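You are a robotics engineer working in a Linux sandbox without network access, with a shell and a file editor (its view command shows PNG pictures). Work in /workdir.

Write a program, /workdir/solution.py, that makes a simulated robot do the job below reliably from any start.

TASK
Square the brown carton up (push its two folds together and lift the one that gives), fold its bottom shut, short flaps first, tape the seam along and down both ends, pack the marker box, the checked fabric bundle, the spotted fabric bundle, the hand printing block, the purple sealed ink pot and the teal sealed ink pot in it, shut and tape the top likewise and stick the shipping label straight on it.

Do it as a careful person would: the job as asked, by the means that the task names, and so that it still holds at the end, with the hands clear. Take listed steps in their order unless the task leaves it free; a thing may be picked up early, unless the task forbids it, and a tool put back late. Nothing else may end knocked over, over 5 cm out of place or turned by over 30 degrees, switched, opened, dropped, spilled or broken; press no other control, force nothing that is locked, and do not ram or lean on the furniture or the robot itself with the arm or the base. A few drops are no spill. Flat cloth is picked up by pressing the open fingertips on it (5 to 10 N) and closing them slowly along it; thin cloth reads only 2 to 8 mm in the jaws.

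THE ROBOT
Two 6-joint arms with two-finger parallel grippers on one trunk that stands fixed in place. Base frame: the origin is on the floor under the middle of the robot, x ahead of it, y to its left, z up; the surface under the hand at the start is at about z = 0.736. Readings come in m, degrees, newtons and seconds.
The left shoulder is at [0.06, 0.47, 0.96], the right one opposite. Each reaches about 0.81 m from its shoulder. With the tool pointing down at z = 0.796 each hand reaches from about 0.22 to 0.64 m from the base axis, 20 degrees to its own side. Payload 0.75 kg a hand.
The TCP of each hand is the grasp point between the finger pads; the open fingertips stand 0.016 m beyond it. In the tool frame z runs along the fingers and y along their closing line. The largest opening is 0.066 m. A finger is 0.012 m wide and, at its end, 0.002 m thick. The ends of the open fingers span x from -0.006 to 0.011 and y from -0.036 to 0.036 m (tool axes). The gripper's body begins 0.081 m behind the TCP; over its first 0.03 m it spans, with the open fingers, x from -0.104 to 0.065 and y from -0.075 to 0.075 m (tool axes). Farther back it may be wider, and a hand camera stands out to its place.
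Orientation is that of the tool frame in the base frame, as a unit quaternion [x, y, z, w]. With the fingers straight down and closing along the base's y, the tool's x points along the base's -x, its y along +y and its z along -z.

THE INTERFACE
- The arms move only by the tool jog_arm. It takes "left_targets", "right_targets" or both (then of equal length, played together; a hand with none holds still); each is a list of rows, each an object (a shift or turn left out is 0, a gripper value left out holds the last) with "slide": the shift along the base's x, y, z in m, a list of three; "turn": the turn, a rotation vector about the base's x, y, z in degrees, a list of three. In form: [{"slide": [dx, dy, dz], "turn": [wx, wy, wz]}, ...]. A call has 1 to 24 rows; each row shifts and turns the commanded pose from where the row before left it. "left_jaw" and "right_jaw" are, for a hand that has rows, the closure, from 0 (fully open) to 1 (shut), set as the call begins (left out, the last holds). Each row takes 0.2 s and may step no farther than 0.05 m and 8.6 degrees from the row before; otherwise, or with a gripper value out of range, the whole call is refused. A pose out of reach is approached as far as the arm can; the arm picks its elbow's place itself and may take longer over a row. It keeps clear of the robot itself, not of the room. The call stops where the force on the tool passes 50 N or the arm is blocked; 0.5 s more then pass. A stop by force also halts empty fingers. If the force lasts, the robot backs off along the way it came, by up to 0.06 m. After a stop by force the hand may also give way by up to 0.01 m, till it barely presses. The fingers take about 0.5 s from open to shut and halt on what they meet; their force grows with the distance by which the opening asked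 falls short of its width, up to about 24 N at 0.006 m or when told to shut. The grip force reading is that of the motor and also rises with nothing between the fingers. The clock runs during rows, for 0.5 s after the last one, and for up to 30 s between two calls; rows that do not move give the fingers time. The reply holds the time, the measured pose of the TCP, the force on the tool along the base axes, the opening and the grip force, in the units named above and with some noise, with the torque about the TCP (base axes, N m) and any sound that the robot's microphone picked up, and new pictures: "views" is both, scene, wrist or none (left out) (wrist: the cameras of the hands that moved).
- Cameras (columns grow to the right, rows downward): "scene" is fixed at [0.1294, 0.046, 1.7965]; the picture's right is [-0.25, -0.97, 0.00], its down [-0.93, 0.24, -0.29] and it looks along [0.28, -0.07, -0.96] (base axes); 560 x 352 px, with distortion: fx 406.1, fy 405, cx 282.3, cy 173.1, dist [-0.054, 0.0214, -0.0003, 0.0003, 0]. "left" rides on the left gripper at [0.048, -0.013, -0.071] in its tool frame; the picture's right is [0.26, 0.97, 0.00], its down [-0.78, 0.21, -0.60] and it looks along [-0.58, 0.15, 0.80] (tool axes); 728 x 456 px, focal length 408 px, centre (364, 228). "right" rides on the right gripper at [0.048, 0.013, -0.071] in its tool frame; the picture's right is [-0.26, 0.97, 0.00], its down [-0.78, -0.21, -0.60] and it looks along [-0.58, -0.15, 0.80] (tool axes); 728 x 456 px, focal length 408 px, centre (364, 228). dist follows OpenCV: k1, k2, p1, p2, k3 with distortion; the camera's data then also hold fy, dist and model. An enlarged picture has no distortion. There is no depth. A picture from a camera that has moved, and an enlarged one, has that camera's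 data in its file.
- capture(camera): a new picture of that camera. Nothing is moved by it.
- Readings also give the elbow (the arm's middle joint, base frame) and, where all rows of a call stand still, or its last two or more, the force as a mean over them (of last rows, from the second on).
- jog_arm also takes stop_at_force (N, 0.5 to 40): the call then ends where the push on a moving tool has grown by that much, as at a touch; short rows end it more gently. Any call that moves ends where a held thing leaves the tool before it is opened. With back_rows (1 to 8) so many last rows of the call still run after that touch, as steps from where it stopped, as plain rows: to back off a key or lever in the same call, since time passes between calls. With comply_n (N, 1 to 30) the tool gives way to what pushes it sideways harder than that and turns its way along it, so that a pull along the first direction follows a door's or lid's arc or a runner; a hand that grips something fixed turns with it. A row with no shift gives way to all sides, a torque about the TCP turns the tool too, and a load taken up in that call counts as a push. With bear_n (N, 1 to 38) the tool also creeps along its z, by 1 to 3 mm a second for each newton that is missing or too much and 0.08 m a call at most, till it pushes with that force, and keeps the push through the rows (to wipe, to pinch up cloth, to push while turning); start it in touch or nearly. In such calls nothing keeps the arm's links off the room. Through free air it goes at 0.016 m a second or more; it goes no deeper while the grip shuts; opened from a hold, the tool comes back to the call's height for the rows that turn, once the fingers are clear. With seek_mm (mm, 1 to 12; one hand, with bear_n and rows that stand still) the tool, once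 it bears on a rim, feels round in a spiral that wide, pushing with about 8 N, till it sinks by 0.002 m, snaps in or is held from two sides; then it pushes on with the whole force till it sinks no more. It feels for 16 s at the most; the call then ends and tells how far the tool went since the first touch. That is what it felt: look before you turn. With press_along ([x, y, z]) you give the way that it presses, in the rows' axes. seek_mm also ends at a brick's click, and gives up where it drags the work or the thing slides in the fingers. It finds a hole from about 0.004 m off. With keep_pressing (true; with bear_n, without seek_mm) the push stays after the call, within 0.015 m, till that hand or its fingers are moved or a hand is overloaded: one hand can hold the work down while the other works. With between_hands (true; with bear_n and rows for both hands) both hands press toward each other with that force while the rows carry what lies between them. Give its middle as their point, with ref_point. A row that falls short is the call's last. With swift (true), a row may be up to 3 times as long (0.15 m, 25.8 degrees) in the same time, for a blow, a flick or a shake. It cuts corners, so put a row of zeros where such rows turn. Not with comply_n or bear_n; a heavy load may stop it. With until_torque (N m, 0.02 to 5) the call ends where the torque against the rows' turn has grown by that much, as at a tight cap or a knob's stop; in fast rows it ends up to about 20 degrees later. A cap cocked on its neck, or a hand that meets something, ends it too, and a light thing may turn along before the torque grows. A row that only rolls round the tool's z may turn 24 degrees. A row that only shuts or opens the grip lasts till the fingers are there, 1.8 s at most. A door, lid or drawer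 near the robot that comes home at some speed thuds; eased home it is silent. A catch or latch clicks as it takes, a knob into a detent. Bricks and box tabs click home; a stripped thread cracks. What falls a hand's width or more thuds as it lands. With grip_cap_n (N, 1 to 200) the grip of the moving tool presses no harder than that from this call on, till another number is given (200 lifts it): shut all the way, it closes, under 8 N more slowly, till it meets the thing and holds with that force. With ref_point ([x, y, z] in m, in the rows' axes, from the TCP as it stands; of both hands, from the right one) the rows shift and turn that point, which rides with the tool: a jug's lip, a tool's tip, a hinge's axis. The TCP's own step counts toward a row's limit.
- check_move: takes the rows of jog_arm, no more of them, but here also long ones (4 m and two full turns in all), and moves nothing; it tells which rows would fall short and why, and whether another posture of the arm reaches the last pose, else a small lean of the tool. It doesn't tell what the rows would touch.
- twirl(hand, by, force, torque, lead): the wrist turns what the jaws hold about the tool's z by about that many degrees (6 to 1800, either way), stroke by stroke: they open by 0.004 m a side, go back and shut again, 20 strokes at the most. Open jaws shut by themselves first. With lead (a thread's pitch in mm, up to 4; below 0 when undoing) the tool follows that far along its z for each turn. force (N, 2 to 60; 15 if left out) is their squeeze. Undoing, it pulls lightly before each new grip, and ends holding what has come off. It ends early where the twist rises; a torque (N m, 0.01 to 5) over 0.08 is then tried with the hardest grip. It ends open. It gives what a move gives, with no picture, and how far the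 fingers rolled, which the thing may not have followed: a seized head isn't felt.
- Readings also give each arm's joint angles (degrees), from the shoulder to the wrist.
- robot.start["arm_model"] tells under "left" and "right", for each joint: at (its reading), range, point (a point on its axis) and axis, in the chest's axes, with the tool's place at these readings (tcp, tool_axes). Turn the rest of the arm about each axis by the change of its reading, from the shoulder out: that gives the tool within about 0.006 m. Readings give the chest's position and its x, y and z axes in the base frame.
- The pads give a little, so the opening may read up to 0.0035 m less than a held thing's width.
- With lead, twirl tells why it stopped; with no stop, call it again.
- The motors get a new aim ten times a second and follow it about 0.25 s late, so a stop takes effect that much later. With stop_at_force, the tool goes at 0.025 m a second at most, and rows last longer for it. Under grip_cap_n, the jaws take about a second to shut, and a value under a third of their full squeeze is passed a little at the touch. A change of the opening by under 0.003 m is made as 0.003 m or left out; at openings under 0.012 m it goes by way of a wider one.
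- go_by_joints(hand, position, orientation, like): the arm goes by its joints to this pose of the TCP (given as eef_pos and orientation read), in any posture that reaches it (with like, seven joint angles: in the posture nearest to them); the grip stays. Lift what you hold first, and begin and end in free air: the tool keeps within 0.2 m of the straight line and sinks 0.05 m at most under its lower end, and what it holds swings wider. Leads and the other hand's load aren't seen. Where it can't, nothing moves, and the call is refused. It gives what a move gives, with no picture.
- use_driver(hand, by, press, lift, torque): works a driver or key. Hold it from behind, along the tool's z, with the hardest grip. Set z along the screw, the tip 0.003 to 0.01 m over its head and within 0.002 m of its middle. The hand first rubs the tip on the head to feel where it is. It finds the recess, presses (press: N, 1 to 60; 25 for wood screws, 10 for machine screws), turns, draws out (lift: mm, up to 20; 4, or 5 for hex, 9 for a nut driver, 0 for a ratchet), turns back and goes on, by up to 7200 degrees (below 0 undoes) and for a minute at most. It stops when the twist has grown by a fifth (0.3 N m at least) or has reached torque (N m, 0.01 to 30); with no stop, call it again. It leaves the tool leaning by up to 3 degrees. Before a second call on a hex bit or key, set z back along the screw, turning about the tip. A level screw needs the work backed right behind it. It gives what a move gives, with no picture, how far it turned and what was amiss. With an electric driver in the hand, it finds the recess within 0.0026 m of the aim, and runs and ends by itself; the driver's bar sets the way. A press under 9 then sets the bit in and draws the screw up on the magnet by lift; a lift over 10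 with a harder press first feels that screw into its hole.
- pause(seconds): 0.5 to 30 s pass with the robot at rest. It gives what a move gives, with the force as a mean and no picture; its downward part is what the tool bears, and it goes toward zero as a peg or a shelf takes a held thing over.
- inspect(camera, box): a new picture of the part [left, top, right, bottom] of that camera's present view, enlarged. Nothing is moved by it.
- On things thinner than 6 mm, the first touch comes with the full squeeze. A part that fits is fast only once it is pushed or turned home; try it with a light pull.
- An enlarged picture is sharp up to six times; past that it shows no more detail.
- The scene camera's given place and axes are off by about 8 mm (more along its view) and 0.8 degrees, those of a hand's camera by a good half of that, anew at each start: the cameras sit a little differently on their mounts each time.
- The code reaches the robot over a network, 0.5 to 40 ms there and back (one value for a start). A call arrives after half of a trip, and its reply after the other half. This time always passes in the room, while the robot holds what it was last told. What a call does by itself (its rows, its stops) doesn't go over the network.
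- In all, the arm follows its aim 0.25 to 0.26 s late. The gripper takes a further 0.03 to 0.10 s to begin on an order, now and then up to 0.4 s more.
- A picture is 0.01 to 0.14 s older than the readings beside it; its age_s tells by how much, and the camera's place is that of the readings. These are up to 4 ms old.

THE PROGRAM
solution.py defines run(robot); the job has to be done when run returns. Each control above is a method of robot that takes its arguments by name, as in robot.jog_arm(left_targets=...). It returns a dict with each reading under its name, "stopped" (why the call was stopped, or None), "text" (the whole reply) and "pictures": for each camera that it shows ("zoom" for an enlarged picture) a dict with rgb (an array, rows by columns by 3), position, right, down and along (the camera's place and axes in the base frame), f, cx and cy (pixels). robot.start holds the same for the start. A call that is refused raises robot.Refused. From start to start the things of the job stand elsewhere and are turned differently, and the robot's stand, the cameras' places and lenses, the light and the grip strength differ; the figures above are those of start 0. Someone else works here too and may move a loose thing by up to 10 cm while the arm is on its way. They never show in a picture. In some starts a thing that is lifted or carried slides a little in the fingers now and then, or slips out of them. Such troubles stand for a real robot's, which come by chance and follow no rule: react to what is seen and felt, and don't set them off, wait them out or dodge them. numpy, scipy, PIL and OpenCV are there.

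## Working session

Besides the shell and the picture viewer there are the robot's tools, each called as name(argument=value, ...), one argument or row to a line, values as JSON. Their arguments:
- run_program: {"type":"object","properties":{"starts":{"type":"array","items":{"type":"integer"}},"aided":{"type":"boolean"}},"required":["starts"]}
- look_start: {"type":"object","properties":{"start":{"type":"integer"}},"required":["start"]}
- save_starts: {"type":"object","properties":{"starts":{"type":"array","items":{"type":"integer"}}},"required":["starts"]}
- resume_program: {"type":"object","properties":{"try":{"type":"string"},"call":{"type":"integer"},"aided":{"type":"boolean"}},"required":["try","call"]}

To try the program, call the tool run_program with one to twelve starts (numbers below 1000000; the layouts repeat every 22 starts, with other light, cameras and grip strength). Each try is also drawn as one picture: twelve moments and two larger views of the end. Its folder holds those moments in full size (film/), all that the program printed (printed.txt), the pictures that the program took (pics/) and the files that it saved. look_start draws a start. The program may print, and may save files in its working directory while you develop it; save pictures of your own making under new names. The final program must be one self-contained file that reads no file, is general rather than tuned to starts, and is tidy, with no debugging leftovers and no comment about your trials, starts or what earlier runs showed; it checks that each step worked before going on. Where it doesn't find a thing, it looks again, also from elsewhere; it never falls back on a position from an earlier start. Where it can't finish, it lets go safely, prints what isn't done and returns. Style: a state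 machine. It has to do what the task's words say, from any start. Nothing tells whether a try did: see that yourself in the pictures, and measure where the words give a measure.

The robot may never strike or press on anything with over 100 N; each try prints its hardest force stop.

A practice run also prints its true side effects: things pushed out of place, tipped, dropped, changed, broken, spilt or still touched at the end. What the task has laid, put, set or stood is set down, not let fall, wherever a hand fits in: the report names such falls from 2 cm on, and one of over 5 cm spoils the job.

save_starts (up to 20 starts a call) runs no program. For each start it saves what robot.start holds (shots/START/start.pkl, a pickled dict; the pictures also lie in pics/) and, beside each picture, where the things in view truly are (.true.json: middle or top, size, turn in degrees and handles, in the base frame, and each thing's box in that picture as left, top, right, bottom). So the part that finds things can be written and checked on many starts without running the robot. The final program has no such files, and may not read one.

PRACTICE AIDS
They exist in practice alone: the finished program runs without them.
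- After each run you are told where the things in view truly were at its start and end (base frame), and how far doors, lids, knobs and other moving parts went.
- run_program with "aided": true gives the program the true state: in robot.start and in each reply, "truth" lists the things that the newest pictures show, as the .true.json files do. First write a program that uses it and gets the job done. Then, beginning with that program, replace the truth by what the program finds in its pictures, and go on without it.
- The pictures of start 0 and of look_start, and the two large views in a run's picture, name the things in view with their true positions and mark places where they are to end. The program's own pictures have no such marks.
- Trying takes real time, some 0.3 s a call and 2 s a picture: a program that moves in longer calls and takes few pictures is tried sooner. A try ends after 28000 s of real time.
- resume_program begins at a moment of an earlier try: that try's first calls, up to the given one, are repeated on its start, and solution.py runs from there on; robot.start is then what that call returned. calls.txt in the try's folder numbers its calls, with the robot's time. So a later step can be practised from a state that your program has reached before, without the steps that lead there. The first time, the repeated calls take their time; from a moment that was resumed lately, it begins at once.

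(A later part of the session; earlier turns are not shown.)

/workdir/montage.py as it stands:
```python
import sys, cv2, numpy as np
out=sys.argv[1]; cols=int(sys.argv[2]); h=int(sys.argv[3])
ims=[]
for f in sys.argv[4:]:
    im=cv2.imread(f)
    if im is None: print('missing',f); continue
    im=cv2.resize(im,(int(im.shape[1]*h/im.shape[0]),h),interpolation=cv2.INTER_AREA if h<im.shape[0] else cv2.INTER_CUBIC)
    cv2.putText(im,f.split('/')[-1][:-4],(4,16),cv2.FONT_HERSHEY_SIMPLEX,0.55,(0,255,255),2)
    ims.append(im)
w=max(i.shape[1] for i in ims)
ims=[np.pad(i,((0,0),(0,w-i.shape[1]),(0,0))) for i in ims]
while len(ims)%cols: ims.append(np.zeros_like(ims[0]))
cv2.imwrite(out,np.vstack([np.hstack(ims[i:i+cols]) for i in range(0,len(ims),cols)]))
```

run_program(
  starts=[92,93,94,95,96,97,98,99,100,101,102,103],
  aided=false,
)

```text
start 92: the program ran to its end; ended at 1246 s after 825 calls; force stops 0; side effects: none; picture: runs/163_start92/film.png
truly, at the start (base frame, m): marker box middle [0.574, 0.275, 0.741], turned -74.0 degrees; brown carton inside top [0.318, 0.076, 0.82], turned -79.0 degrees; checked fabric bundle middle [0.327, 0.349, 0.747], turned -76.0 degrees; spotted fabric bundle middle [0.5, 0.399, 0.747], turned -63.0 degrees; hand printing block middle [0.457, 0.276, 0.753], turned -64.0 degrees; sealed ink pot middle [0.289, 0.257, 0.752], turned -59.0 degrees; sealed ink pot middle [0.383, 0.287, 0.752], turned -81.0 degrees; shipping label middle [0.523, -0.508, 0.807], turned -67.0 degrees; brown carton back bottom flap middle [0.304, -0.1, 0.743], turned to 0.0 degrees (shut 90.0, open 0.0); brown carton back wall middle [0.396, -0.082, 0.743], turned to 178.0 degrees (shut 90.0, open 0.0); brown carton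 front bottom flap middle [0.27, 0.066, 0.733], turned to 0.0 degrees (shut 90.0, open 0.0); brown carton left bottom flap middle [0.267, 0.101, 0.74], turned to 0.0 degrees (shut 90.0, open 0.0); brown carton left top flap middle [0.443, 0.137, 0.74], turned to 0.0 degrees (shut 90.0, open 0.0); brown carton left wall middle [0.355, 0.119, 0.74], turned to 2.0 degrees (shut 90.0, open 0.0); brown carton back top flap middle [0.488, -0.063, 0.743], turned to 0.0 degrees (shut 90.0, open 0.0); brown carton front top flap middle [0.454, 0.103, 0.733], turned to 0.0 degrees (shut 90.0, open 0.0)
truly, at the end (base frame, m): brown carton middle [0.466, 0.029, 0.784], turned -40.0 degrees; shipping label middle [0.417, -0.105, 0.836], turned -129.0 degrees; tissue paper pack middle [0.501, 0.566, 0.746], turned -82.0 degrees
truly, parts that move: brown carton back bottom flap turns from 90 (shut) to 0 (open) degrees: 0 at the start, -8.7 to 90.3 on the way, 90 at the end; brown carton back wall turns from 90 (shut) to 0 (open) degrees: 178 at the start, 45 to 178 on the way, 90.2 at the end; brown carton front bottom flap turns from 90 (shut) to 0 (open) degrees: 0 at the start, -2.6 to 90.3 on the way, 90 at the end; brown carton left bottom flap turns from 90 (shut) to 0 (open) degrees: 0 at the start, 0 to 93.7 on the way, 89.7 at the end; brown carton left top flap turns from 90 (shut) to 0 (open) degrees: 0 at the start, -1 to 92.4 on the way, 89.9 at the end; brown carton left wall turns from 90 (shut) to 0 (open) degrees: 2 at the start, 2 to 135 on the way, 89.8 at the end; brown carton back top flap turns from 90 (shut) to 0 (open) degrees: 0 at the start, -1.4 to 90.3 on the way, 90.2 at the end; brown carton front top flap turns from 90 (shut) to 0 (open) degrees: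 0 at the start, -8.1 to 90.3 on the way, 90.2 at the end
take_good: the spotted fabric bundle has been moved
All done.

start 93: the program ran to its end; ended at 1309 s after 867 calls; force stops 0; side effects: none; picture: runs/163_start93/film.png
truly, at the start (base frame, m): brown carton middle [0.456, 0.044, 0.735], turned -91.0 degrees; marker box middle [0.636, 0.265, 0.743], turned -95.0 degrees; brown carton inside top [0.412, 0.045, 0.821], turned -91.0 degrees; checked fabric bundle middle [0.383, 0.335, 0.749], turned -86.0 degrees; spotted fabric bundle middle [0.528, 0.332, 0.749], turned -86.0 degrees; hand printing block middle [0.535, 0.232, 0.754], turned -83.0 degrees; sealed ink pot middle [0.355, 0.236, 0.753], turned -71.0 degrees; sealed ink pot middle [0.445, 0.234, 0.753], turned -71.0 degrees; shipping label middle [0.44, -0.496, 0.808], turned -91.0 degrees; brown carton back bottom flap middle [0.359, -0.124, 0.744], turned to 0.0 degrees (shut 90.0, open 0.0); brown carton back wall middle [0.453, -0.126, 0.744], turned to 178.0 degrees (shut 90.0, open 0.0); brown carton front bottom flap middle [0.363, 0.046, 0.735], turned to 0.0 degrees (shut 90.0, open 0.0); brown carton left bottom flap middle [0.367, 0.081, 0.742], turned to 0.0 degrees (shut 90.0, open 0.0); brown carton back top flap middle [0.547, -0.128, 0.744], turned to 0.0 degrees (shut 90.0, open 0.0); brown carton left wall middle [0.457, 0.079, 0.742], turned to 2.0 degrees (shut 90.0, open 0.0); brown carton front top flap middle [0.55, 0.042, 0.735], turned to 0.0 degrees (shut 90.0, open 0.0)
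truly, at the end (base frame, m): brown carton middle [0.463, 0.036, 0.785], turned -39.0 degrees; shipping label middle [0.399, -0.082, 0.838], turned -128.0 degrees; label feeder middle [0.465, -0.496, 0.77], turned -91.0 degrees
truly, parts that move: brown carton back bottom flap turns from 90 (shut) to 0 (open) degrees: 0 at the start, -9 to 90.3 on the way, 90 at the end; brown carton back wall turns from 90 (shut) to 0 (open) degrees: 178 at the start, 45.9 to 178 on the way, 91.4 at the end; brown carton front bottom flap turns from 90 (shut) to 0 (open) degrees: 0 at the start, -3 to 90.3 on the way, 90 at the end; brown carton left bottom flap turns from 90 (shut) to 0 (open) degrees: 0 at the start, 0 to 92.4 on the way, 89.7 at the end; brown carton back top flap turns from 90 (shut) to 0 (open) degrees: 0 at the start, -4.3 to 90.3 on the way, 90.2 at the end; brown carton left wall turns from 90 (shut) to 0 (open) degrees: 2 at the start, 2 to 134.1 on the way, 88.6 at the end; brown carton front top flap turns from 90 (shut) to 0 (open) degrees: 0 at the start, -7.9 to 90.3 on the way, 90.1 at the end; brown carton right wall turns from 90 (shut) to 0 (open) degrees: 2 at the start, 2 to 134.1 on the way, 88.6 at the end
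put_gun_back: stopped in row 9 (right hand): the held thing left the tool; the commanded pose is now the measured one
All done.

start 94: the program ran to its end; ended at 1230 s after 823 calls; force stops 0; side effects: none; picture: runs/163_start94/film.png
truly, at the start (base frame, m): brown carton middle [0.458, 0.027, 0.739], turned -95.0 degrees; marker box middle [0.652, 0.235, 0.747], turned -99.0 degrees; brown carton inside top [0.413, 0.031, 0.825], turned -95.0 degrees; checked fabric bundle middle [0.404, 0.323, 0.753], turned -90.0 degrees; spotted fabric bundle middle [0.549, 0.31, 0.753], turned -90.0 degrees; hand printing block middle [0.55, 0.209, 0.758], turned -87.0 degrees; sealed ink pot middle [0.37, 0.226, 0.757], turned -75.0 degrees; sealed ink pot middle [0.46, 0.218, 0.757], turned -75.0 degrees; shipping label middle [0.404, -0.51, 0.812], turned -95.0 degrees; brown carton back bottom flap middle [0.349, -0.134, 0.748], turned to 0.0 degrees (shut 90.0, open 0.0); brown carton back wall middle [0.443, -0.142, 0.748], turned to 178.0 degrees (shut 90.0, open 0.0); brown carton front bottom flap middle [0.364, 0.035, 0.739], turned to 0.0 degrees (shut 90.0, open 0.0); brown carton left bottom flap middle [0.371, 0.07, 0.745], turned to 0.0 degrees (shut 90.0, open 0.0); brown carton back top flap middle [0.536, -0.151, 0.748], turned to 0.0 degrees (shut 90.0, open 0.0); brown carton left wall middle [0.461, 0.062, 0.745], turned to 2.0 degrees (shut 90.0, open 0.0); brown carton front top flap middle [0.551, 0.019, 0.739], turned to 0.0 degrees (shut 90.0, open 0.0)
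truly, at the end (base frame, m): brown carton middle [0.468, 0.026, 0.789], turned -37.0 degrees; shipping label middle [0.399, -0.088, 0.842], turned -129.0 degrees; label feeder middle [0.43, -0.513, 0.774], turned -95.0 degrees; red tape gun middle [0.451, -0.363, 0.766], turned -1.0 degrees
truly, parts that move: brown carton back bottom flap turns from 90 (shut) to 0 (open) degrees: 0 at the start, -11 to 90.3 on the way, 90 at the end; brown carton back wall turns from 90 (shut) to 0 (open) degrees: 178 at the start, 45 to 178 on the way, 90.3 at the end; brown carton front bottom flap turns from 90 (shut) to 0 (open) degrees: 0 at the start, -2.5 to 90.3 on the way, 90 at the end; brown carton left bottom flap turns from 90 (shut) to 0 (open) degrees: 0 at the start, 0 to 95.2 on the way, 89.7 at the end; brown carton back top flap turns from 90 (shut) to 0 (open) degrees: 0 at the start, -1.1 to 90.3 on the way, 90.1 at the end; brown carton left wall turns from 90 (shut) to 0 (open) degrees: 2 at the start, 2 to 135 on the way, 89.7 at the end; brown carton front top flap turns from 90 (shut) to 0 (open) degrees: 0 at the start, -13.1 to 90.2 on the way, 90 at the end; brown carton right top flap turns from 90 (shut) to 0 (open) degrees: -0 at the start, -0 to 90 on the way, 89.8 at the end
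All done.

start 95: the program ran to its end; ended at 1205 s after 791 calls; force stops 0; side effects: none; picture: runs/163_start95/film.png
truly, at the start (base frame, m): brown carton middle [0.445, 0.024, 0.74], turned -93.0 degrees; marker box middle [0.631, 0.24, 0.748], turned -97.0 degrees; brown carton inside top [0.4, 0.026, 0.826], turned -93.0 degrees; checked fabric bundle middle [0.379, 0.318, 0.754], turned -88.0 degrees; spotted fabric bundle middle [0.524, 0.31, 0.754], turned -88.0 degrees; hand printing block middle [0.529, 0.21, 0.759], turned -85.0 degrees; sealed ink pot middle [0.349, 0.219, 0.758], turned -73.0 degrees; sealed ink pot middle [0.439, 0.215, 0.758], turned -73.0 degrees; shipping label middle [0.413, -0.515, 0.813], turned -93.0 degrees; brown carton back bottom flap middle [0.342, -0.141, 0.75], turned to 0.0 degrees (shut 90.0, open 0.0); brown carton front bottom flap middle [0.351, 0.029, 0.74], turned to 0.0 degrees (shut 90.0, open 0.0); brown carton back wall middle [0.436, -0.146, 0.75], turned to 178.0 degrees (shut 90.0, open 0.0); brown carton left bottom flap middle [0.357, 0.064, 0.747], turned to 0.0 degrees (shut 90.0, open 0.0); brown carton left wall middle [0.446, 0.059, 0.747], turned to 2.0 degrees (shut 90.0, open 0.0); brown carton back top flap middle [0.53, -0.15, 0.75], turned to 0.0 degrees (shut 90.0, open 0.0); brown carton front top flap middle [0.538, 0.019, 0.74], turned to 0.0 degrees (shut 90.0, open 0.0)
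truly, at the end (base frame, m): brown carton middle [0.469, 0.034, 0.79], turned -37.0 degrees; shipping label middle [0.397, -0.072, 0.843], turned -126.0 degrees; label feeder middle [0.439, -0.516, 0.775], turned -93.0 degrees; red tape gun middle [0.461, -0.364, 0.767], turned 0.0 degrees
truly, parts that move: brown carton back bottom flap turns from 90 (shut) to 0 (open) degrees: 0 at the start, -9.6 to 90.3 on the way, 90 at the end; brown carton front bottom flap turns from 90 (shut) to 0 (open) degrees: 0 at the start, -1.1 to 90.3 on the way, 90 at the end; brown carton back wall turns from 90 (shut) to 0 (open) degrees: 178 at the start, 45 to 178 on the way, 90.7 at the end; brown carton left bottom flap turns from 90 (shut) to 0 (open) degrees: 0 at the start, 0 to 93.8 on the way, 89.7 at the end; brown carton left wall turns from 90 (shut) to 0 (open) degrees: 2 at the start, 2 to 135 on the way, 89.3 at the end; brown carton back top flap turns from 90 (shut) to 0 (open) degrees: 0 at the start, -0.9 to 90.3 on the way, 90.2 at the end; brown carton front top flap turns from 90 (shut) to 0 (open) degrees: 0 at the start, -16.7 to 90.3 on the way, 90.2 at the end; brown carton right wall turns from 90 (shut) to 0 (open) degrees: 2 at the start, 2 to 135 on the way, 89.3 at the end
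All done.

start 96: the program ran to its end; ended at 1216 s after 795 calls; force stops 0; side effects: none; picture: runs/163_start96/film.png
truly, at the start (base frame, m): brown carton middle [0.433, 0.107, 0.745], turned -84.0 degrees; marker box middle [0.584, 0.348, 0.753], turned -88.0 degrees; brown carton inside top [0.389, 0.102, 0.832], turned -84.0 degrees; checked fabric bundle middle [0.324, 0.387, 0.759], turned -79.0 degrees; spotted fabric bundle middle [0.468, 0.402, 0.759], turned -79.0 degrees; hand printing block middle [0.489, 0.303, 0.765], turned -76.0 degrees; sealed ink pot middle [0.309, 0.285, 0.764], turned -64.0 degrees; sealed ink pot middle [0.399, 0.294, 0.764], turned -64.0 degrees; shipping label middle [0.483, -0.431, 0.818], turned -84.0 degrees; brown carton back bottom flap middle [0.357, -0.072, 0.755], turned to 0.0 degrees (shut 90.0, open 0.0); brown carton back wall middle [0.45, -0.062, 0.755], turned to 178.0 degrees (shut 90.0, open 0.0); brown carton front bottom flap middle [0.34, 0.097, 0.745], turned to 0.0 degrees (shut 90.0, open 0.0); brown carton left bottom flap middle [0.34, 0.133, 0.752], turned to 0.0 degrees (shut 90.0, open 0.0); brown carton left wall middle [0.429, 0.142, 0.752], turned to 2.0 degrees (shut 90.0, open 0.0); brown carton back top flap middle [0.544, -0.053, 0.755], turned to 0.0 degrees (shut 90.0, open 0.0); brown carton front top flap middle [0.526, 0.116, 0.745], turned to 0.0 degrees (shut 90.0, open 0.0)
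truly, at the end (base frame, m): brown carton middle [0.467, 0.032, 0.796], turned -39.0 degrees; shipping label middle [0.398, -0.078, 0.848], turned -128.0 degrees; label feeder middle [0.508, -0.428, 0.781], turned -84.0 degrees; tissue paper pack middle [0.504, 0.601, 0.758], turned -82.0 degrees
truly, parts that move: brown carton back bottom flap turns from 90 (shut) to 0 (open) degrees: 0 at the start, -8.9 to 90.3 on the way, 90 at the end; brown carton back wall turns from 90 (shut) to 0 (open) degrees: 178 at the start, 45 to 178 on the way, 90.5 at the end; brown carton front bottom flap turns from 90 (shut) to 0 (open) degrees: 0 at the start, -2.7 to 90.3 on the way, 90 at the end; brown carton left bottom flap turns from 90 (shut) to 0 (open) degrees: 0 at the start, 0 to 90.1 on the way, 89.7 at the end; brown carton left wall turns from 90 (shut) to 0 (open) degrees: 2 at the start, 2 to 135 on the way, 89.5 at the end; brown carton back top flap turns from 90 (shut) to 0 (open) degrees: 0 at the start, -1.3 to 90.3 on the way, 90.2 at the end; brown carton front top flap turns from 90 (shut) to 0 (open) degrees: 0 at the start, -17.2 to 90.3 on the way, 90.1 at the end; brown carton left top flap turns from 90 (shut) to 0 (open) degrees: 0 at the start, -1.1 to 90.3 on the way, 89.9 at the end
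All done.

start 97: the program ran to its end; ended at 1275 s after 850 calls; force stops 0; side effects: none; picture: runs/163_start97/film.png
truly, at the start (base frame, m): brown carton middle [0.428, 0.06, 0.734], turned -74.0 degrees; marker box middle [0.641, 0.184, 0.742], turned -106.0 degrees; brown carton inside top [0.385, 0.047, 0.821], turned -74.0 degrees; checked fabric bundle middle [0.391, 0.367, 0.748], turned -77.0 degrees; spotted fabric bundle middle [0.526, 0.357, 0.748], turned -89.0 degrees; hand printing block middle [0.56, 0.285, 0.754], turned -92.0 degrees; sealed ink pot middle [0.359, 0.244, 0.753], turned -59.0 degrees; sealed ink pot middle [0.433, 0.259, 0.753], turned -68.0 degrees; shipping label middle [0.428, -0.524, 0.807], turned -76.0 degrees; brown carton back bottom flap middle [0.386, -0.129, 0.744], turned to 0.0 degrees (shut 90.0, open 0.0); brown carton front bottom flap middle [0.338, 0.034, 0.734], turned to 0.0 degrees (shut 90.0, open 0.0); tissue paper pack middle [0.56, 0.55, 0.747], turned -85.0 degrees; brown carton left bottom flap middle [0.332, 0.068, 0.741], turned to 0.0 degrees (shut 90.0, open 0.0); brown carton back wall middle [0.476, -0.103, 0.744], turned to 178.0 degrees (shut 90.0, open 0.0); brown carton left wall middle [0.418, 0.094, 0.741], turned to 2.0 degrees (shut 90.0, open 0.0); brown carton left top flap middle [0.505, 0.119, 0.741], turned to 0.0 degrees (shut 90.0, open 0.0)
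truly, at the end (base frame, m): brown carton middle [0.466, 0.035, 0.784], turned -38.0 degrees; shipping label middle [0.398, -0.083, 0.837], turned -129.0 degrees; label feeder middle [0.453, -0.518, 0.77], turned -76.0 degrees
truly, parts that move: brown carton back bottom flap turns from 90 (shut) to 0 (open) degrees: 0 at the start, -11.9 to 90.3 on the way, 90 at the end; brown carton front bottom flap turns from 90 (shut) to 0 (open) degrees: 0 at the start, -1.8 to 90.3 on the way, 90 at the end; brown carton left bottom flap turns from 90 (shut) to 0 (open) degrees: 0 at the start, -0.8 to 95.5 on the way, 89.7 at the end; brown carton back wall turns from 90 (shut) to 0 (open) degrees: 178 at the start, 45 to 178 on the way, 90.6 at the end; brown carton left wall turns from 90 (shut) to 0 (open) degrees: 2 at the start, 2 to 135 on the way, 89.4 at the end; brown carton left top flap turns from 90 (shut) to 0 (open) degrees: 0 at the start, -1.2 to 92.1 on the way, 89.9 at the end; brown carton back top flap turns from 90 (shut) to 0 (open) degrees: 0 at the start, -1.2 to 90.3 on the way, 90.2 at the end; brown carton front top flap turns from 90 (shut) to 0 (open) degrees: 0 at the start, -12.7 to 90.3 on the way, 90.2 at the end
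stand_up: the carton is not as it should be
All done.

start 98: the program ran to its end; ended at 1276 s after 859 calls; force stops 0; side effects: none; picture: runs/163_start98/film.png
truly, at the start (base frame, m): brown carton middle [0.443, 0.031, 0.739], turned -107.0 degrees; marker box middle [0.637, 0.218, 0.747], turned -102.0 degrees; brown carton inside top [0.4, 0.044, 0.826], turned -107.0 degrees; checked fabric bundle middle [0.402, 0.354, 0.753], turned -82.0 degrees; spotted fabric bundle middle [0.523, 0.313, 0.753], turned -118.0 degrees; hand printing block middle [0.521, 0.216, 0.759], turned -76.0 degrees; sealed ink pot middle [0.352, 0.238, 0.758], turned -95.0 degrees; sealed ink pot middle [0.438, 0.216, 0.758], turned -79.0 degrees; shipping label middle [0.402, -0.558, 0.812], turned -87.0 degrees; brown carton back bottom flap middle [0.304, -0.105, 0.749], turned to 0.0 degrees (shut 90.0, open 0.0); brown carton left bottom flap middle [0.367, 0.09, 0.746], turned to 0.0 degrees (shut 90.0, open 0.0); brown carton back wall middle [0.394, -0.132, 0.749], turned to 178.0 degrees (shut 90.0, open 0.0); brown carton front bottom flap middle [0.353, 0.058, 0.739], turned to 0.0 degrees (shut 90.0, open 0.0); brown carton left wall middle [0.453, 0.064, 0.746], turned to 2.0 degrees (shut 90.0, open 0.0); brown carton back top flap middle [0.484, -0.159, 0.749], turned to 0.0 degrees (shut 90.0, open 0.0); brown carton left top flap middle [0.539, 0.039, 0.746], turned to 0.0 degrees (shut 90.0, open 0.0)
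truly, at the end (base frame, m): brown carton middle [0.466, 0.035, 0.79], turned -38.0 degrees; shipping label middle [0.395, -0.076, 0.842], turned -128.0 degrees; label feeder middle [0.428, -0.557, 0.775], turned -87.0 degrees; red tape gun middle [0.45, -0.364, 0.766], turned -4.0 degrees
truly, parts that move: brown carton back bottom flap turns from 90 (shut) to 0 (open) degrees: 0 at the start, -9.2 to 90.3 on the way, 90 at the end; brown carton left bottom flap turns from 90 (shut) to 0 (open) degrees: 0 at the start, 0 to 95.8 on the way, 89.7 at the end; brown carton back wall turns from 90 (shut) to 0 (open) degrees: 178 at the start, 45 to 178 on the way, 90.5 at the end; brown carton front bottom flap turns from 90 (shut) to 0 (open) degrees: 0 at the start, -2.8 to 90.3 on the way, 90 at the end; brown carton left wall turns from 90 (shut) to 0 (open) degrees: 2 at the start, 2 to 135 on the way, 89.5 at the end; brown carton back top flap turns from 90 (shut) to 0 (open) degrees: 0 at the start, -0.5 to 90.3 on the way, 90.2 at the end; brown carton left top flap turns from 90 (shut) to 0 (open) degrees: 0 at the start, -1.1 to 91.7 on the way, 89.9 at the end; brown carton front top flap turns from 90 (shut) to 0 (open) degrees: 0 at the start, -16.6 to 90.3 on the way, 90.2 at the end
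take_good: stopped in row 5 (left hand): the held thing left the tool; the commanded pose is now the measured one
All done.

start 99: the program ran to its end; ended at 1273 s after 860 calls; force stops 0; side effects: none; picture: runs/163_start99/film.png
truly, at the start (base frame, m): brown carton middle [0.414, 0.019, 0.733], turned -104.0 degrees; marker box middle [0.623, 0.175, 0.742], turned -88.0 degrees; brown carton inside top [0.371, 0.03, 0.82], turned -104.0 degrees; checked fabric bundle middle [0.386, 0.355, 0.748], turned -107.0 degrees; spotted fabric bundle middle [0.547, 0.316, 0.748], turned -99.0 degrees; hand printing block middle [0.506, 0.202, 0.753], turned -91.0 degrees; sealed ink pot middle [0.353, 0.21, 0.752], turned -74.0 degrees; sealed ink pot middle [0.435, 0.206, 0.752], turned -84.0 degrees; shipping label middle [0.339, -0.547, 0.807], turned -104.0 degrees; brown carton back bottom flap middle [0.282, -0.123, 0.743], turned to 0.0 degrees (shut 90.0, open 0.0); brown carton back wall middle [0.373, -0.146, 0.743], turned to 178.0 degrees (shut 90.0, open 0.0); brown carton front bottom flap middle [0.323, 0.042, 0.733], turned to 0.0 degrees (shut 90.0, open 0.0); brown carton left bottom flap middle [0.336, 0.075, 0.74], turned to 0.0 degrees (shut 90.0, open 0.0); brown carton left wall middle [0.423, 0.053, 0.74], turned to 2.0 degrees (shut 90.0, open 0.0); brown carton back top flap middle [0.464, -0.169, 0.743], turned to 0.0 degrees (shut 90.0, open 0.0); brown carton front top flap middle [0.505, -0.004, 0.733], turned to 0.0 degrees (shut 90.0, open 0.0)
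truly, at the end (base frame, m): brown carton middle [0.457, 0.021, 0.784], turned -38.0 degrees; shipping label middle [0.384, -0.089, 0.837], turned -128.0 degrees; label feeder middle [0.364, -0.553, 0.769], turned -104.0 degrees
truly, parts that move: brown carton back bottom flap turns from 90 (shut) to 0 (open) degrees: 0 at the start, -9.7 to 90.3 on the way, 90 at the end; brown carton back wall turns from 90 (shut) to 0 (open) degrees: 178 at the start, 45 to 178 on the way, 91.4 at the end; brown carton front bottom flap turns from 90 (shut) to 0 (open) degrees: 0 at the start, -1.6 to 90.3 on the way, 90 at the end; brown carton left bottom flap turns from 90 (shut) to 0 (open) degrees: 0 at the start, 0 to 93 on the way, 89.7 at the end; brown carton left wall turns from 90 (shut) to 0 (open) degrees: 2 at the start, 2 to 135 on the way, 88.6 at the end; brown carton back top flap turns from 90 (shut) to 0 (open) degrees: 0 at the start, -0.8 to 90.3 on the way, 90.2 at the end; brown carton front top flap turns from 90 (shut) to 0 (open) degrees: 0 at the start, -17.2 to 90.3 on the way, 90.1 at the end; brown carton right top flap turns from 90 (shut) to 0 (open) degrees: -0 at the start, -0 to 90 on the way, 89.9 at the end
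square_up: the folds do not give
All done.

start 100: the program ran to its end; ended at 234 s after 168 calls; force stops 0; side effects: none; picture: runs/163_start100/film.png
truly, at the start (base frame, m): brown carton middle [0.443, 0.05, 0.737], turned -95.0 degrees; marker box middle [0.66, 0.323, 0.745], turned -117.0 degrees; brown carton inside top [0.399, 0.054, 0.823], turned -95.0 degrees; checked fabric bundle middle [0.37, 0.404, 0.751], turned -99.0 degrees; spotted fabric bundle middle [0.518, 0.383, 0.751], turned -104.0 degrees; hand printing block middle [0.563, 0.268, 0.756], turned -95.0 degrees; sealed ink pot middle [0.333, 0.282, 0.755], turned -96.0 degrees; sealed ink pot middle [0.442, 0.253, 0.755], turned -49.0 degrees; shipping label middle [0.4, -0.496, 0.81], turned -99.0 degrees; brown carton back bottom flap middle [0.335, -0.111, 0.746], turned to 0.0 degrees (shut 90.0, open 0.0); brown carton front bottom flap middle [0.35, 0.058, 0.737], turned to 0.0 degrees (shut 90.0, open 0.0); brown carton back wall middle [0.428, -0.119, 0.746], turned to 178.0 degrees (shut 90.0, open 0.0); brown carton left bottom flap middle [0.357, 0.093, 0.744], turned to 0.0 degrees (shut 90.0, open 0.0); brown carton left wall middle [0.446, 0.085, 0.744], turned to 2.0 degrees (shut 90.0, open 0.0); brown carton back top flap middle [0.521, -0.128, 0.746], turned to 0.0 degrees (shut 90.0, open 0.0); tissue paper pack middle [0.565, 0.552, 0.75], turned -88.0 degrees
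truly, at the end (base frame, m): brown carton middle [0.461, 0.073, 0.871], turned -59.0 degrees; marker box middle [0.66, 0.323, 0.745], turned -117.0 degrees; brown carton inside top [0.536, 0.118, 0.916], turned -59.0 degrees; checked fabric bundle middle [0.37, 0.404, 0.751], turned -99.0 degrees; spotted fabric bundle middle [0.518, 0.383, 0.751], turned -104.0 degrees; hand printing block middle [0.563, 0.268, 0.756], turned -95.0 degrees; sealed ink pot middle [0.333, 0.282, 0.755], turned -96.0 degrees; sealed ink pot middle [0.442, 0.253, 0.755], turned -49.0 degrees; shipping label middle [0.4, -0.496, 0.81], turned -99.0 degrees; label feeder middle [0.426, -0.5, 0.772], turned -99.0 degrees; brown carton left bottom flap middle [0.486, 0.191, 0.958], turned to 21.7 degrees (shut 90.0, open 0.0)
truly, parts that move: brown carton back bottom flap turns from 90 (shut) to 0 (open) degrees: 0 at the start, -9 to 0 on the way, -1 at the end; brown carton front bottom flap turns from 90 (shut) to 0 (open) degrees: 0 at the start, -12.3 to 0.7 on the way, -2.5 at the end; brown carton back wall turns from 90 (shut) to 0 (open) degrees: 178 at the start, 45 to 178 on the way, 100.8 at the end; brown carton left bottom flap turns from 90 (shut) to 0 (open) degrees: 0 at the start, 0 to 42.7 on the way, 21.7 at the end; brown carton left wall turns from 90 (shut) to 0 (open) degrees: 2 at the start, 2 to 135 on the way, 79.2 at the end; brown carton back top flap turns from 90 (shut) to 0 (open) degrees: 0 at the start, -1.6 to 3 on the way, -0.2 at the end; brown carton front top flap turns from 90 (shut) to 0 (open) degrees: 0 at the start, 0 to 0 on the way, 0 at the end; brown carton right wall turns from 90 (shut) to 0 (open) degrees: 2 at the start, 2 to 135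 on the way, 74.1 at the end
fold_left: the carton is not as it should be
brace: the right arm cannot take the posture [ 29.  60.  12.  32. 107.  98.]
brace: the right arm cannot take the posture [ 29.  60.  12.  32. 107.  98.]
brace: the right arm cannot take the posture [ 29.  60.  12.  32. 107.  98.]
brace: the right arm cannot take the posture [ 29.  60.  12.  32. 107.  98.]
Not done: fold and tape its bottom; turn it over; pack the marker box; pack the checked fabric bundle; pack the spotted fabric bundle; pack the hand printing block; pack the purple ink pot; pack the teal ink pot; fold and tape its top; stick the label on

start 101: the program ran to its end; ended at 1299 s after 877 calls; force stops 0; side effects: none; picture: runs/163_start101/film.png
truly, at the start (base frame, m): brown carton middle [0.461, 0.088, 0.744], turned -82.0 degrees; marker box middle [0.685, 0.385, 0.752], turned -125.0 degrees; brown carton inside top [0.417, 0.082, 0.831], turned -82.0 degrees; checked fabric bundle middle [0.4, 0.452, 0.758], turned -44.0 degrees; spotted fabric bundle middle [0.533, 0.433, 0.758], turned -87.0 degrees; hand printing block middle [0.588, 0.298, 0.764], turned -86.0 degrees; sealed ink pot middle [0.398, 0.33, 0.763], turned -79.0 degrees; sealed ink pot middle [0.473, 0.328, 0.763], turned -64.0 degrees; shipping label middle [0.616, -0.44, 0.817], turned -111.0 degrees; brown carton front bottom flap middle [0.369, 0.074, 0.744], turned to 0.0 degrees (shut 90.0, open 0.0); brown carton left bottom flap middle [0.367, 0.11, 0.751], turned to 0.0 degrees (shut 90.0, open 0.0); brown carton back bottom flap middle [0.393, -0.094, 0.754], turned to 0.0 degrees (shut 90.0, open 0.0); brown carton left wall middle [0.456, 0.123, 0.751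], turned to 2.0 degrees (shut 90.0, open 0.0); brown carton back wall middle [0.486, -0.08, 0.754], turned to 178.0 degrees (shut 90.0, open 0.0); brown carton front top flap middle [0.554, 0.102, 0.744], turned to 0.0 degrees (shut 90.0, open 0.0); brown carton left top flap middle [0.545, 0.136, 0.751], turned to 0.0 degrees (shut 90.0, open 0.0)
truly, at the end (base frame, m): brown carton middle [0.503, 0.02, 0.795], turned -42.0 degrees; shipping label middle [0.412, -0.077, 0.847], turned -131.0 degrees
truly, parts that move: brown carton front bottom flap turns from 90 (shut) to 0 (open) degrees: 0 at the start, -2.2 to 90.3 on the way, 90 at the end; brown carton left bottom flap turns from 90 (shut) to 0 (open) degrees: 0 at the start, 0 to 96.2 on the way, 89.7 at the end; brown carton back bottom flap turns from 90 (shut) to 0 (open) degrees: 0 at the start, -9.1 to 90.3 on the way, 90 at the end; brown carton left wall turns from 90 (shut) to 0 (open) degrees: 2 at the start, 2 to 135 on the way, 89.2 at the end; brown carton back wall turns from 90 (shut) to 0 (open) degrees: 178 at the start, 45 to 178 on the way, 90.8 at the end; brown carton front top flap turns from 90 (shut) to 0 (open) degrees: 0 at the start, -13.8 to 90.3 on the way, 90.1 at the end; brown carton left top flap turns from 90 (shut) to 0 (open) degrees: 0 at the start, -4.8 to 91.6 on the way, 89.9 at the end; brown carton right bottom flap turns from 90 (shut) to 0 (open) degrees: -0 at the start, -0.4 to 91.8 on the way, 89.7 at the end
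square_up: the folds do not give
take_good: the hand printing block has been moved
All done.

start 102: the program ran to its end; ended at 1213 s after 794 calls; force stops 0; side effects: none; picture: runs/163_start102/film.png
truly, at the start (base frame, m): marker box middle [0.598, 0.288, 0.74], turned -90.0 degrees; brown carton inside top [0.35, 0.047, 0.819], turned -79.0 degrees; checked fabric bundle middle [0.323, 0.401, 0.746], turned -91.0 degrees; spotted fabric bundle middle [0.456, 0.374, 0.746], turned -105.0 degrees; hand printing block middle [0.506, 0.279, 0.752], turned -73.0 degrees; sealed ink pot middle [0.312, 0.257, 0.751], turned -92.0 degrees; sealed ink pot middle [0.402, 0.264, 0.751], turned -65.0 degrees; shipping label middle [0.499, -0.502, 0.805], turned -89.0 degrees; brown carton front bottom flap middle [0.302, 0.038, 0.732], turned to 0.0 degrees (shut 90.0, open 0.0); brown carton back bottom flap middle [0.334, -0.129, 0.742], turned to 0.0 degrees (shut 90.0, open 0.0); brown carton left bottom flap middle [0.299, 0.073, 0.739], turned to 0.0 degrees (shut 90.0, open 0.0); brown carton back wall middle [0.426, -0.111, 0.742], turned to 178.0 degrees (shut 90.0, open 0.0); brown carton left wall middle [0.387, 0.09, 0.739], turned to 2.0 degrees (shut 90.0, open 0.0); brown carton front top flap middle [0.486, 0.073, 0.732], turned to 0.0 degrees (shut 90.0, open 0.0); brown carton back top flap middle [0.518, -0.094, 0.742], turned to 0.0 degrees (shut 90.0, open 0.0); brown carton left top flap middle [0.476, 0.107, 0.739], turned to 0.0 degrees (shut 90.0, open 0.0)
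truly, at the end (base frame, m): brown carton middle [0.456, 0.035, 0.782], turned -38.0 degrees; shipping label middle [0.393, -0.086, 0.835], turned -128.0 degrees; label feeder middle [0.525, -0.501, 0.768], turned -89.0 degrees
truly, parts that move: brown carton front bottom flap turns from 90 (shut) to 0 (open) degrees: 0 at the start, -2.3 to 90.3 on the way, 90 at the end; brown carton back bottom flap turns from 90 (shut) to 0 (open) degrees: 0 at the start, -8.2 to 90.3 on the way, 90 at the end; brown carton left bottom flap turns from 90 (shut) to 0 (open) degrees: 0 at the start, 0 to 92.3 on the way, 89.7 at the end; brown carton back wall turns from 90 (shut) to 0 (open) degrees: 178 at the start, 45 to 178 on the way, 90.5 at the end; brown carton left wall turns from 90 (shut) to 0 (open) degrees: 2 at the start, 2 to 135 on the way, 89.5 at the end; brown carton front top flap turns from 90 (shut) to 0 (open) degrees: 0 at the start, -8.6 to 90.3 on the way, 90.1 at the end; brown carton back top flap turns from 90 (shut) to 0 (open) degrees: 0 at the start, -1.3 to 90.3 on the way, 90.2 at the end; brown carton left top flap turns from 90 (shut) to 0 (open) degrees: 0 at the start, -1.2 to 90.5 on the way, 89.9 at the end
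All done.

start 103: the program ran to its end; ended at 1299 s after 848 calls; force stops 0; side effects: none; picture: runs/163_start103/film.png
truly, at the start (base frame, m): brown carton middle [0.468, 0.003, 0.737], turned -96.0 degrees; marker box middle [0.664, 0.209, 0.745], turned -100.0 degrees; brown carton inside top [0.423, 0.007, 0.823], turned -96.0 degrees; checked fabric bundle middle [0.417, 0.299, 0.751], turned -91.0 degrees; spotted fabric bundle middle [0.561, 0.285, 0.751], turned -91.0 degrees; hand printing block middle [0.561, 0.184, 0.756], turned -88.0 degrees; sealed ink pot middle [0.382, 0.202, 0.755], turned -76.0 degrees; sealed ink pot middle [0.472, 0.193, 0.755], turned -76.0 degrees; shipping label middle [0.41, -0.534, 0.81], turned -96.0 degrees; brown carton back bottom flap middle [0.358, -0.157, 0.747], turned to 0.0 degrees (shut 90.0, open 0.0); brown carton back wall middle [0.451, -0.166, 0.747], turned to 178.0 degrees (shut 90.0, open 0.0); brown carton front bottom flap middle [0.374, 0.012, 0.737], turned to 0.0 degrees (shut 90.0, open 0.0); brown carton left bottom flap middle [0.382, 0.046, 0.744], turned to 0.0 degrees (shut 90.0, open 0.0); brown carton left wall middle [0.471, 0.038, 0.744], turned to 2.0 degrees (shut 90.0, open 0.0); brown carton back top flap middle [0.545, -0.176, 0.747], turned to 0.0 degrees (shut 90.0, open 0.0); brown carton front top flap middle [0.561, -0.007, 0.737], turned to 0.0 degrees (shut 90.0, open 0.0)
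truly, at the end (base frame, m): brown carton middle [0.463, 0.038, 0.787], turned -39.0 degrees; shipping label middle [0.396, -0.075, 0.84], turned -128.0 degrees; label feeder middle [0.436, -0.537, 0.772], turned -96.0 degrees; red tape gun middle [0.469, -0.386, 0.764], turned -2.0 degrees
truly, parts that move: brown carton back bottom flap turns from 90 (shut) to 0 (open) degrees: 0 at the start, -9.4 to 90.3 on the way, 90 at the end; brown carton back wall turns from 90 (shut) to 0 (open) degrees: 178 at the start, 45 to 178 on the way, 91.5 at the end; brown carton front bottom flap turns from 90 (shut) to 0 (open) degrees: 0 at the start, -2.4 to 90.3 on the way, 90 at the end; brown carton left bottom flap turns from 90 (shut) to 0 (open) degrees: 0 at the start, 0 to 92 on the way, 89.7 at the end; brown carton left wall turns from 90 (shut) to 0 (open) degrees: 2 at the start, 2 to 135 on the way, 88.5 at the end; brown carton back top flap turns from 90 (shut) to 0 (open) degrees: 0 at the start, -1 to 90.3 on the way, 90.2 at the end; brown carton front top flap turns from 90 (shut) to 0 (open) degrees: 0 at the start, -11.6 to 90.3 on the way, 90.2 at the end; brown carton right wall turns from 90 (shut) to 0 (open) degrees: 2 at the start, 2 to 135 on the way, 88.5 at the end
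square_up: the folds do not give
All done.
```

View /workdir/runs/163_start100/film.png

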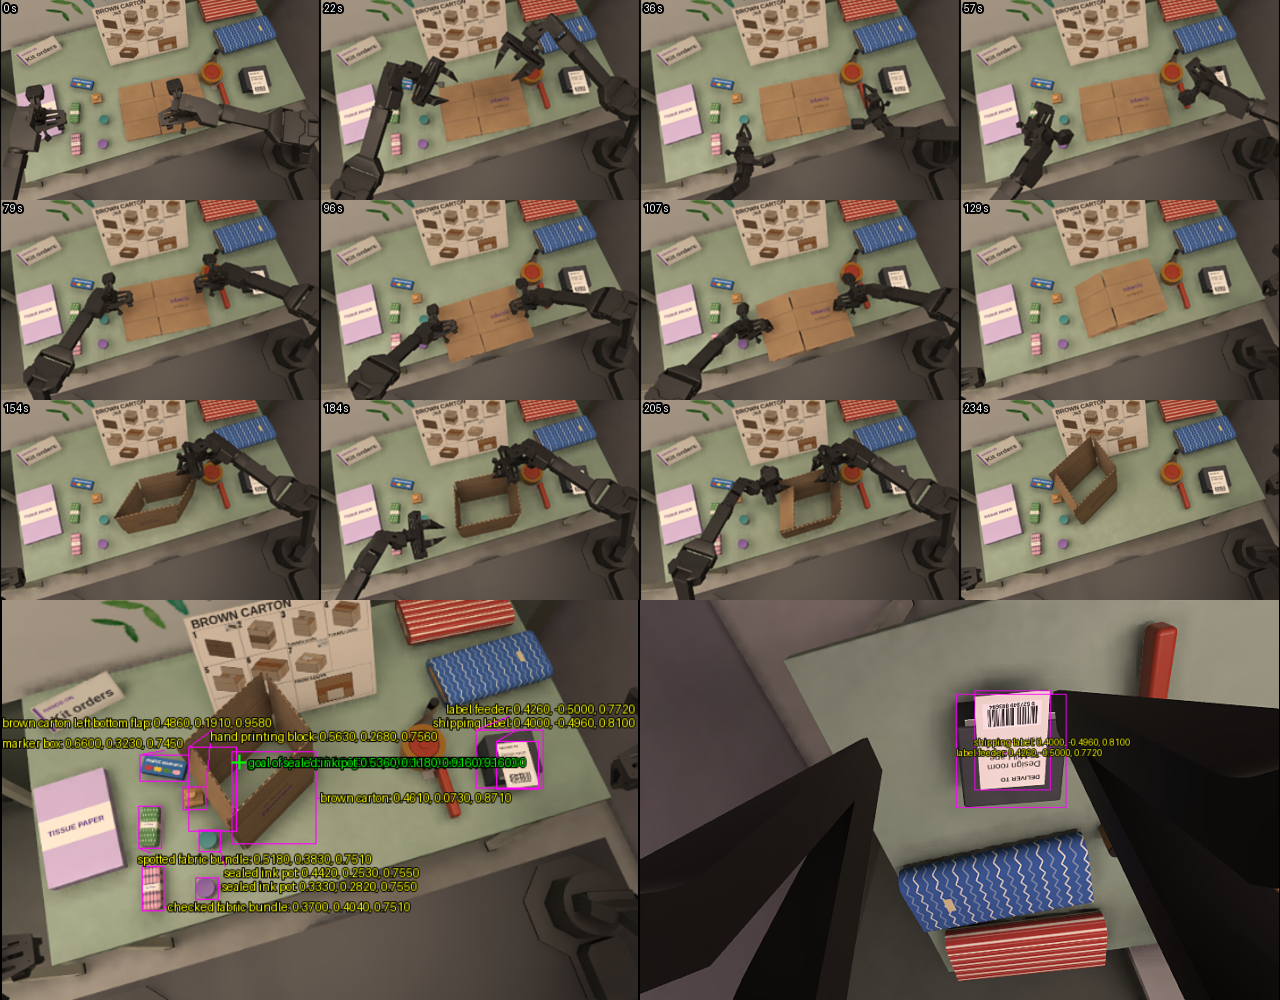

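```bash
cd /workdir; ls runs/163_start100; ls runs/163_start100/pics | grep png | tail -20; sed -n 118,170p runs/163_start100/calls.txt | cut -c1-220; cat tmp/a1.py; cat tmp/v1.py
```

```text
calls.txt
film
film.png
pics
printed.txt
solution.py
060_zoom.png
061_zoom.png
062_zoom.png
063_zoom.png
064_zoom.png
065_zoom.png
066_zoom.png
067_zoom.png
068_zoom.png
069_zoom.png
075_zoom.png
120_zoom.png
126_zoom.png
138_zoom.png
153_zoom.png
174_zoom.png
185_zoom.png
189_zoom.png
192_zoom.png
195_zoom.png
118 163.5 s go_by_joints
119 166.8 s jog_arm
120 167.6 s jog_arm
121 169.3 s jog_arm
122 170.6 s jog_arm
123 173.4 s jog_arm
124 176.7 s jog_arm
125 179.8 s jog_arm
126 181.2 s jog_arm
127 184.1 s jog_arm
128 184.1 s inspect
129 187.5 s jog_arm
130 190.6 s jog_arm
131 192.2 s jog_arm
132 193.5 s jog_arm
133 194.2 s jog_arm
134 195.2 s jog_arm
135 196.2 s jog_arm
136 197.2 s jog_arm
137 198.1 s jog_arm
138 199.0 s jog_arm
139 199.9 s jog_arm
140 200.7 s jog_arm
141 201.4 s jog_arm
142 202.1 s jog_arm
143 203.4 s jog_arm
144 204.6 s jog_arm
145 207.1 s jog_arm
146 211.0 s jog_arm
147 211.0 s inspect
148 212.0 s go_by_joints
149 212.7 s jog_arm
150 214.1 s jog_arm
151 216.0 s jog_arm
152 217.9 s jog_arm
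153 221.0 s jog_arm
154 222.2 s go_by_joints
155 225.9 s jog_arm
156 226.7 s go_by_joints
157 226.7 s inspect
158 227.8 s go_by_joints
159 228.5 s go_by_joints
160 228.5 s inspect
161 229.5 s go_by_joints
162 230.2 s go_by_joints
163 230.2 s inspect
164 231.2 s go_by_joints
165 232.0 s go_by_joints
166 232.0 s inspect
167 233.0 s go_by_joints
168 233.7 s go_by_joints
exec(open('/workdir/dev/cv.py').read())
run,st,a,b=map(int,sys.argv[1:5]); n=sys.argv[5]; side=1 if n=='left' else -1
for e in getlog(run,st):
    if a<=e['n']<=b and 'q' in e and e['name'] not in('inspect','capture'):
        P=tool_pose(side,e['q'][n]); G=tool_pose(side,e['goal'][n])
        print(e['n'],P.at(*TIP).round(3),((P.at(*TIP)-G.at(*TIP))*1000).round(),e['goal'][n].round(),np.delete(e['r'][n+'_joint angles'],2).round(),e['r'].get(n+'_opening'))
exec(open('/workdir/dev/cv.py').read())
fs=[]
for x in sys.argv[3:]:
    run,st,n=map(int,x.split('_')); V=pickle.load(open(f'/workdir/runs/{run}_start{st}/views.pkl','rb')); n=min(k for k in V if k>=n)
    cv2.imwrite(f'/workdir/tmp/v_{st}_{n}.png',getview(run,st,n).rgb[:,:,::-1]); fs.append(f'/workdir/tmp/v_{st}_{n}.png')
import os; os.system(f'python3 /workdir/montage.py /workdir/tmp/m.png {sys.argv[1]} {sys.argv[2]} '+' '.join(fs))
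```

```bash
cd /workdir; ls runs/163_start100/film; d=runs/163_start100; python3 montage.py tmp/m.png 2 420 $d/pics/138_zoom.png $d/pics/153_zoom.png $d/pics/174_zoom.png $d/pics/185_zoom.png
```

```text
00_0s.png
01_22s.png
02_36s.png
03_57s.png
04_79s.png
05_96s.png
06_107s.png
07_129s.png
08_154s.png
09_184s.png
10_205s.png
11_234s.png
```

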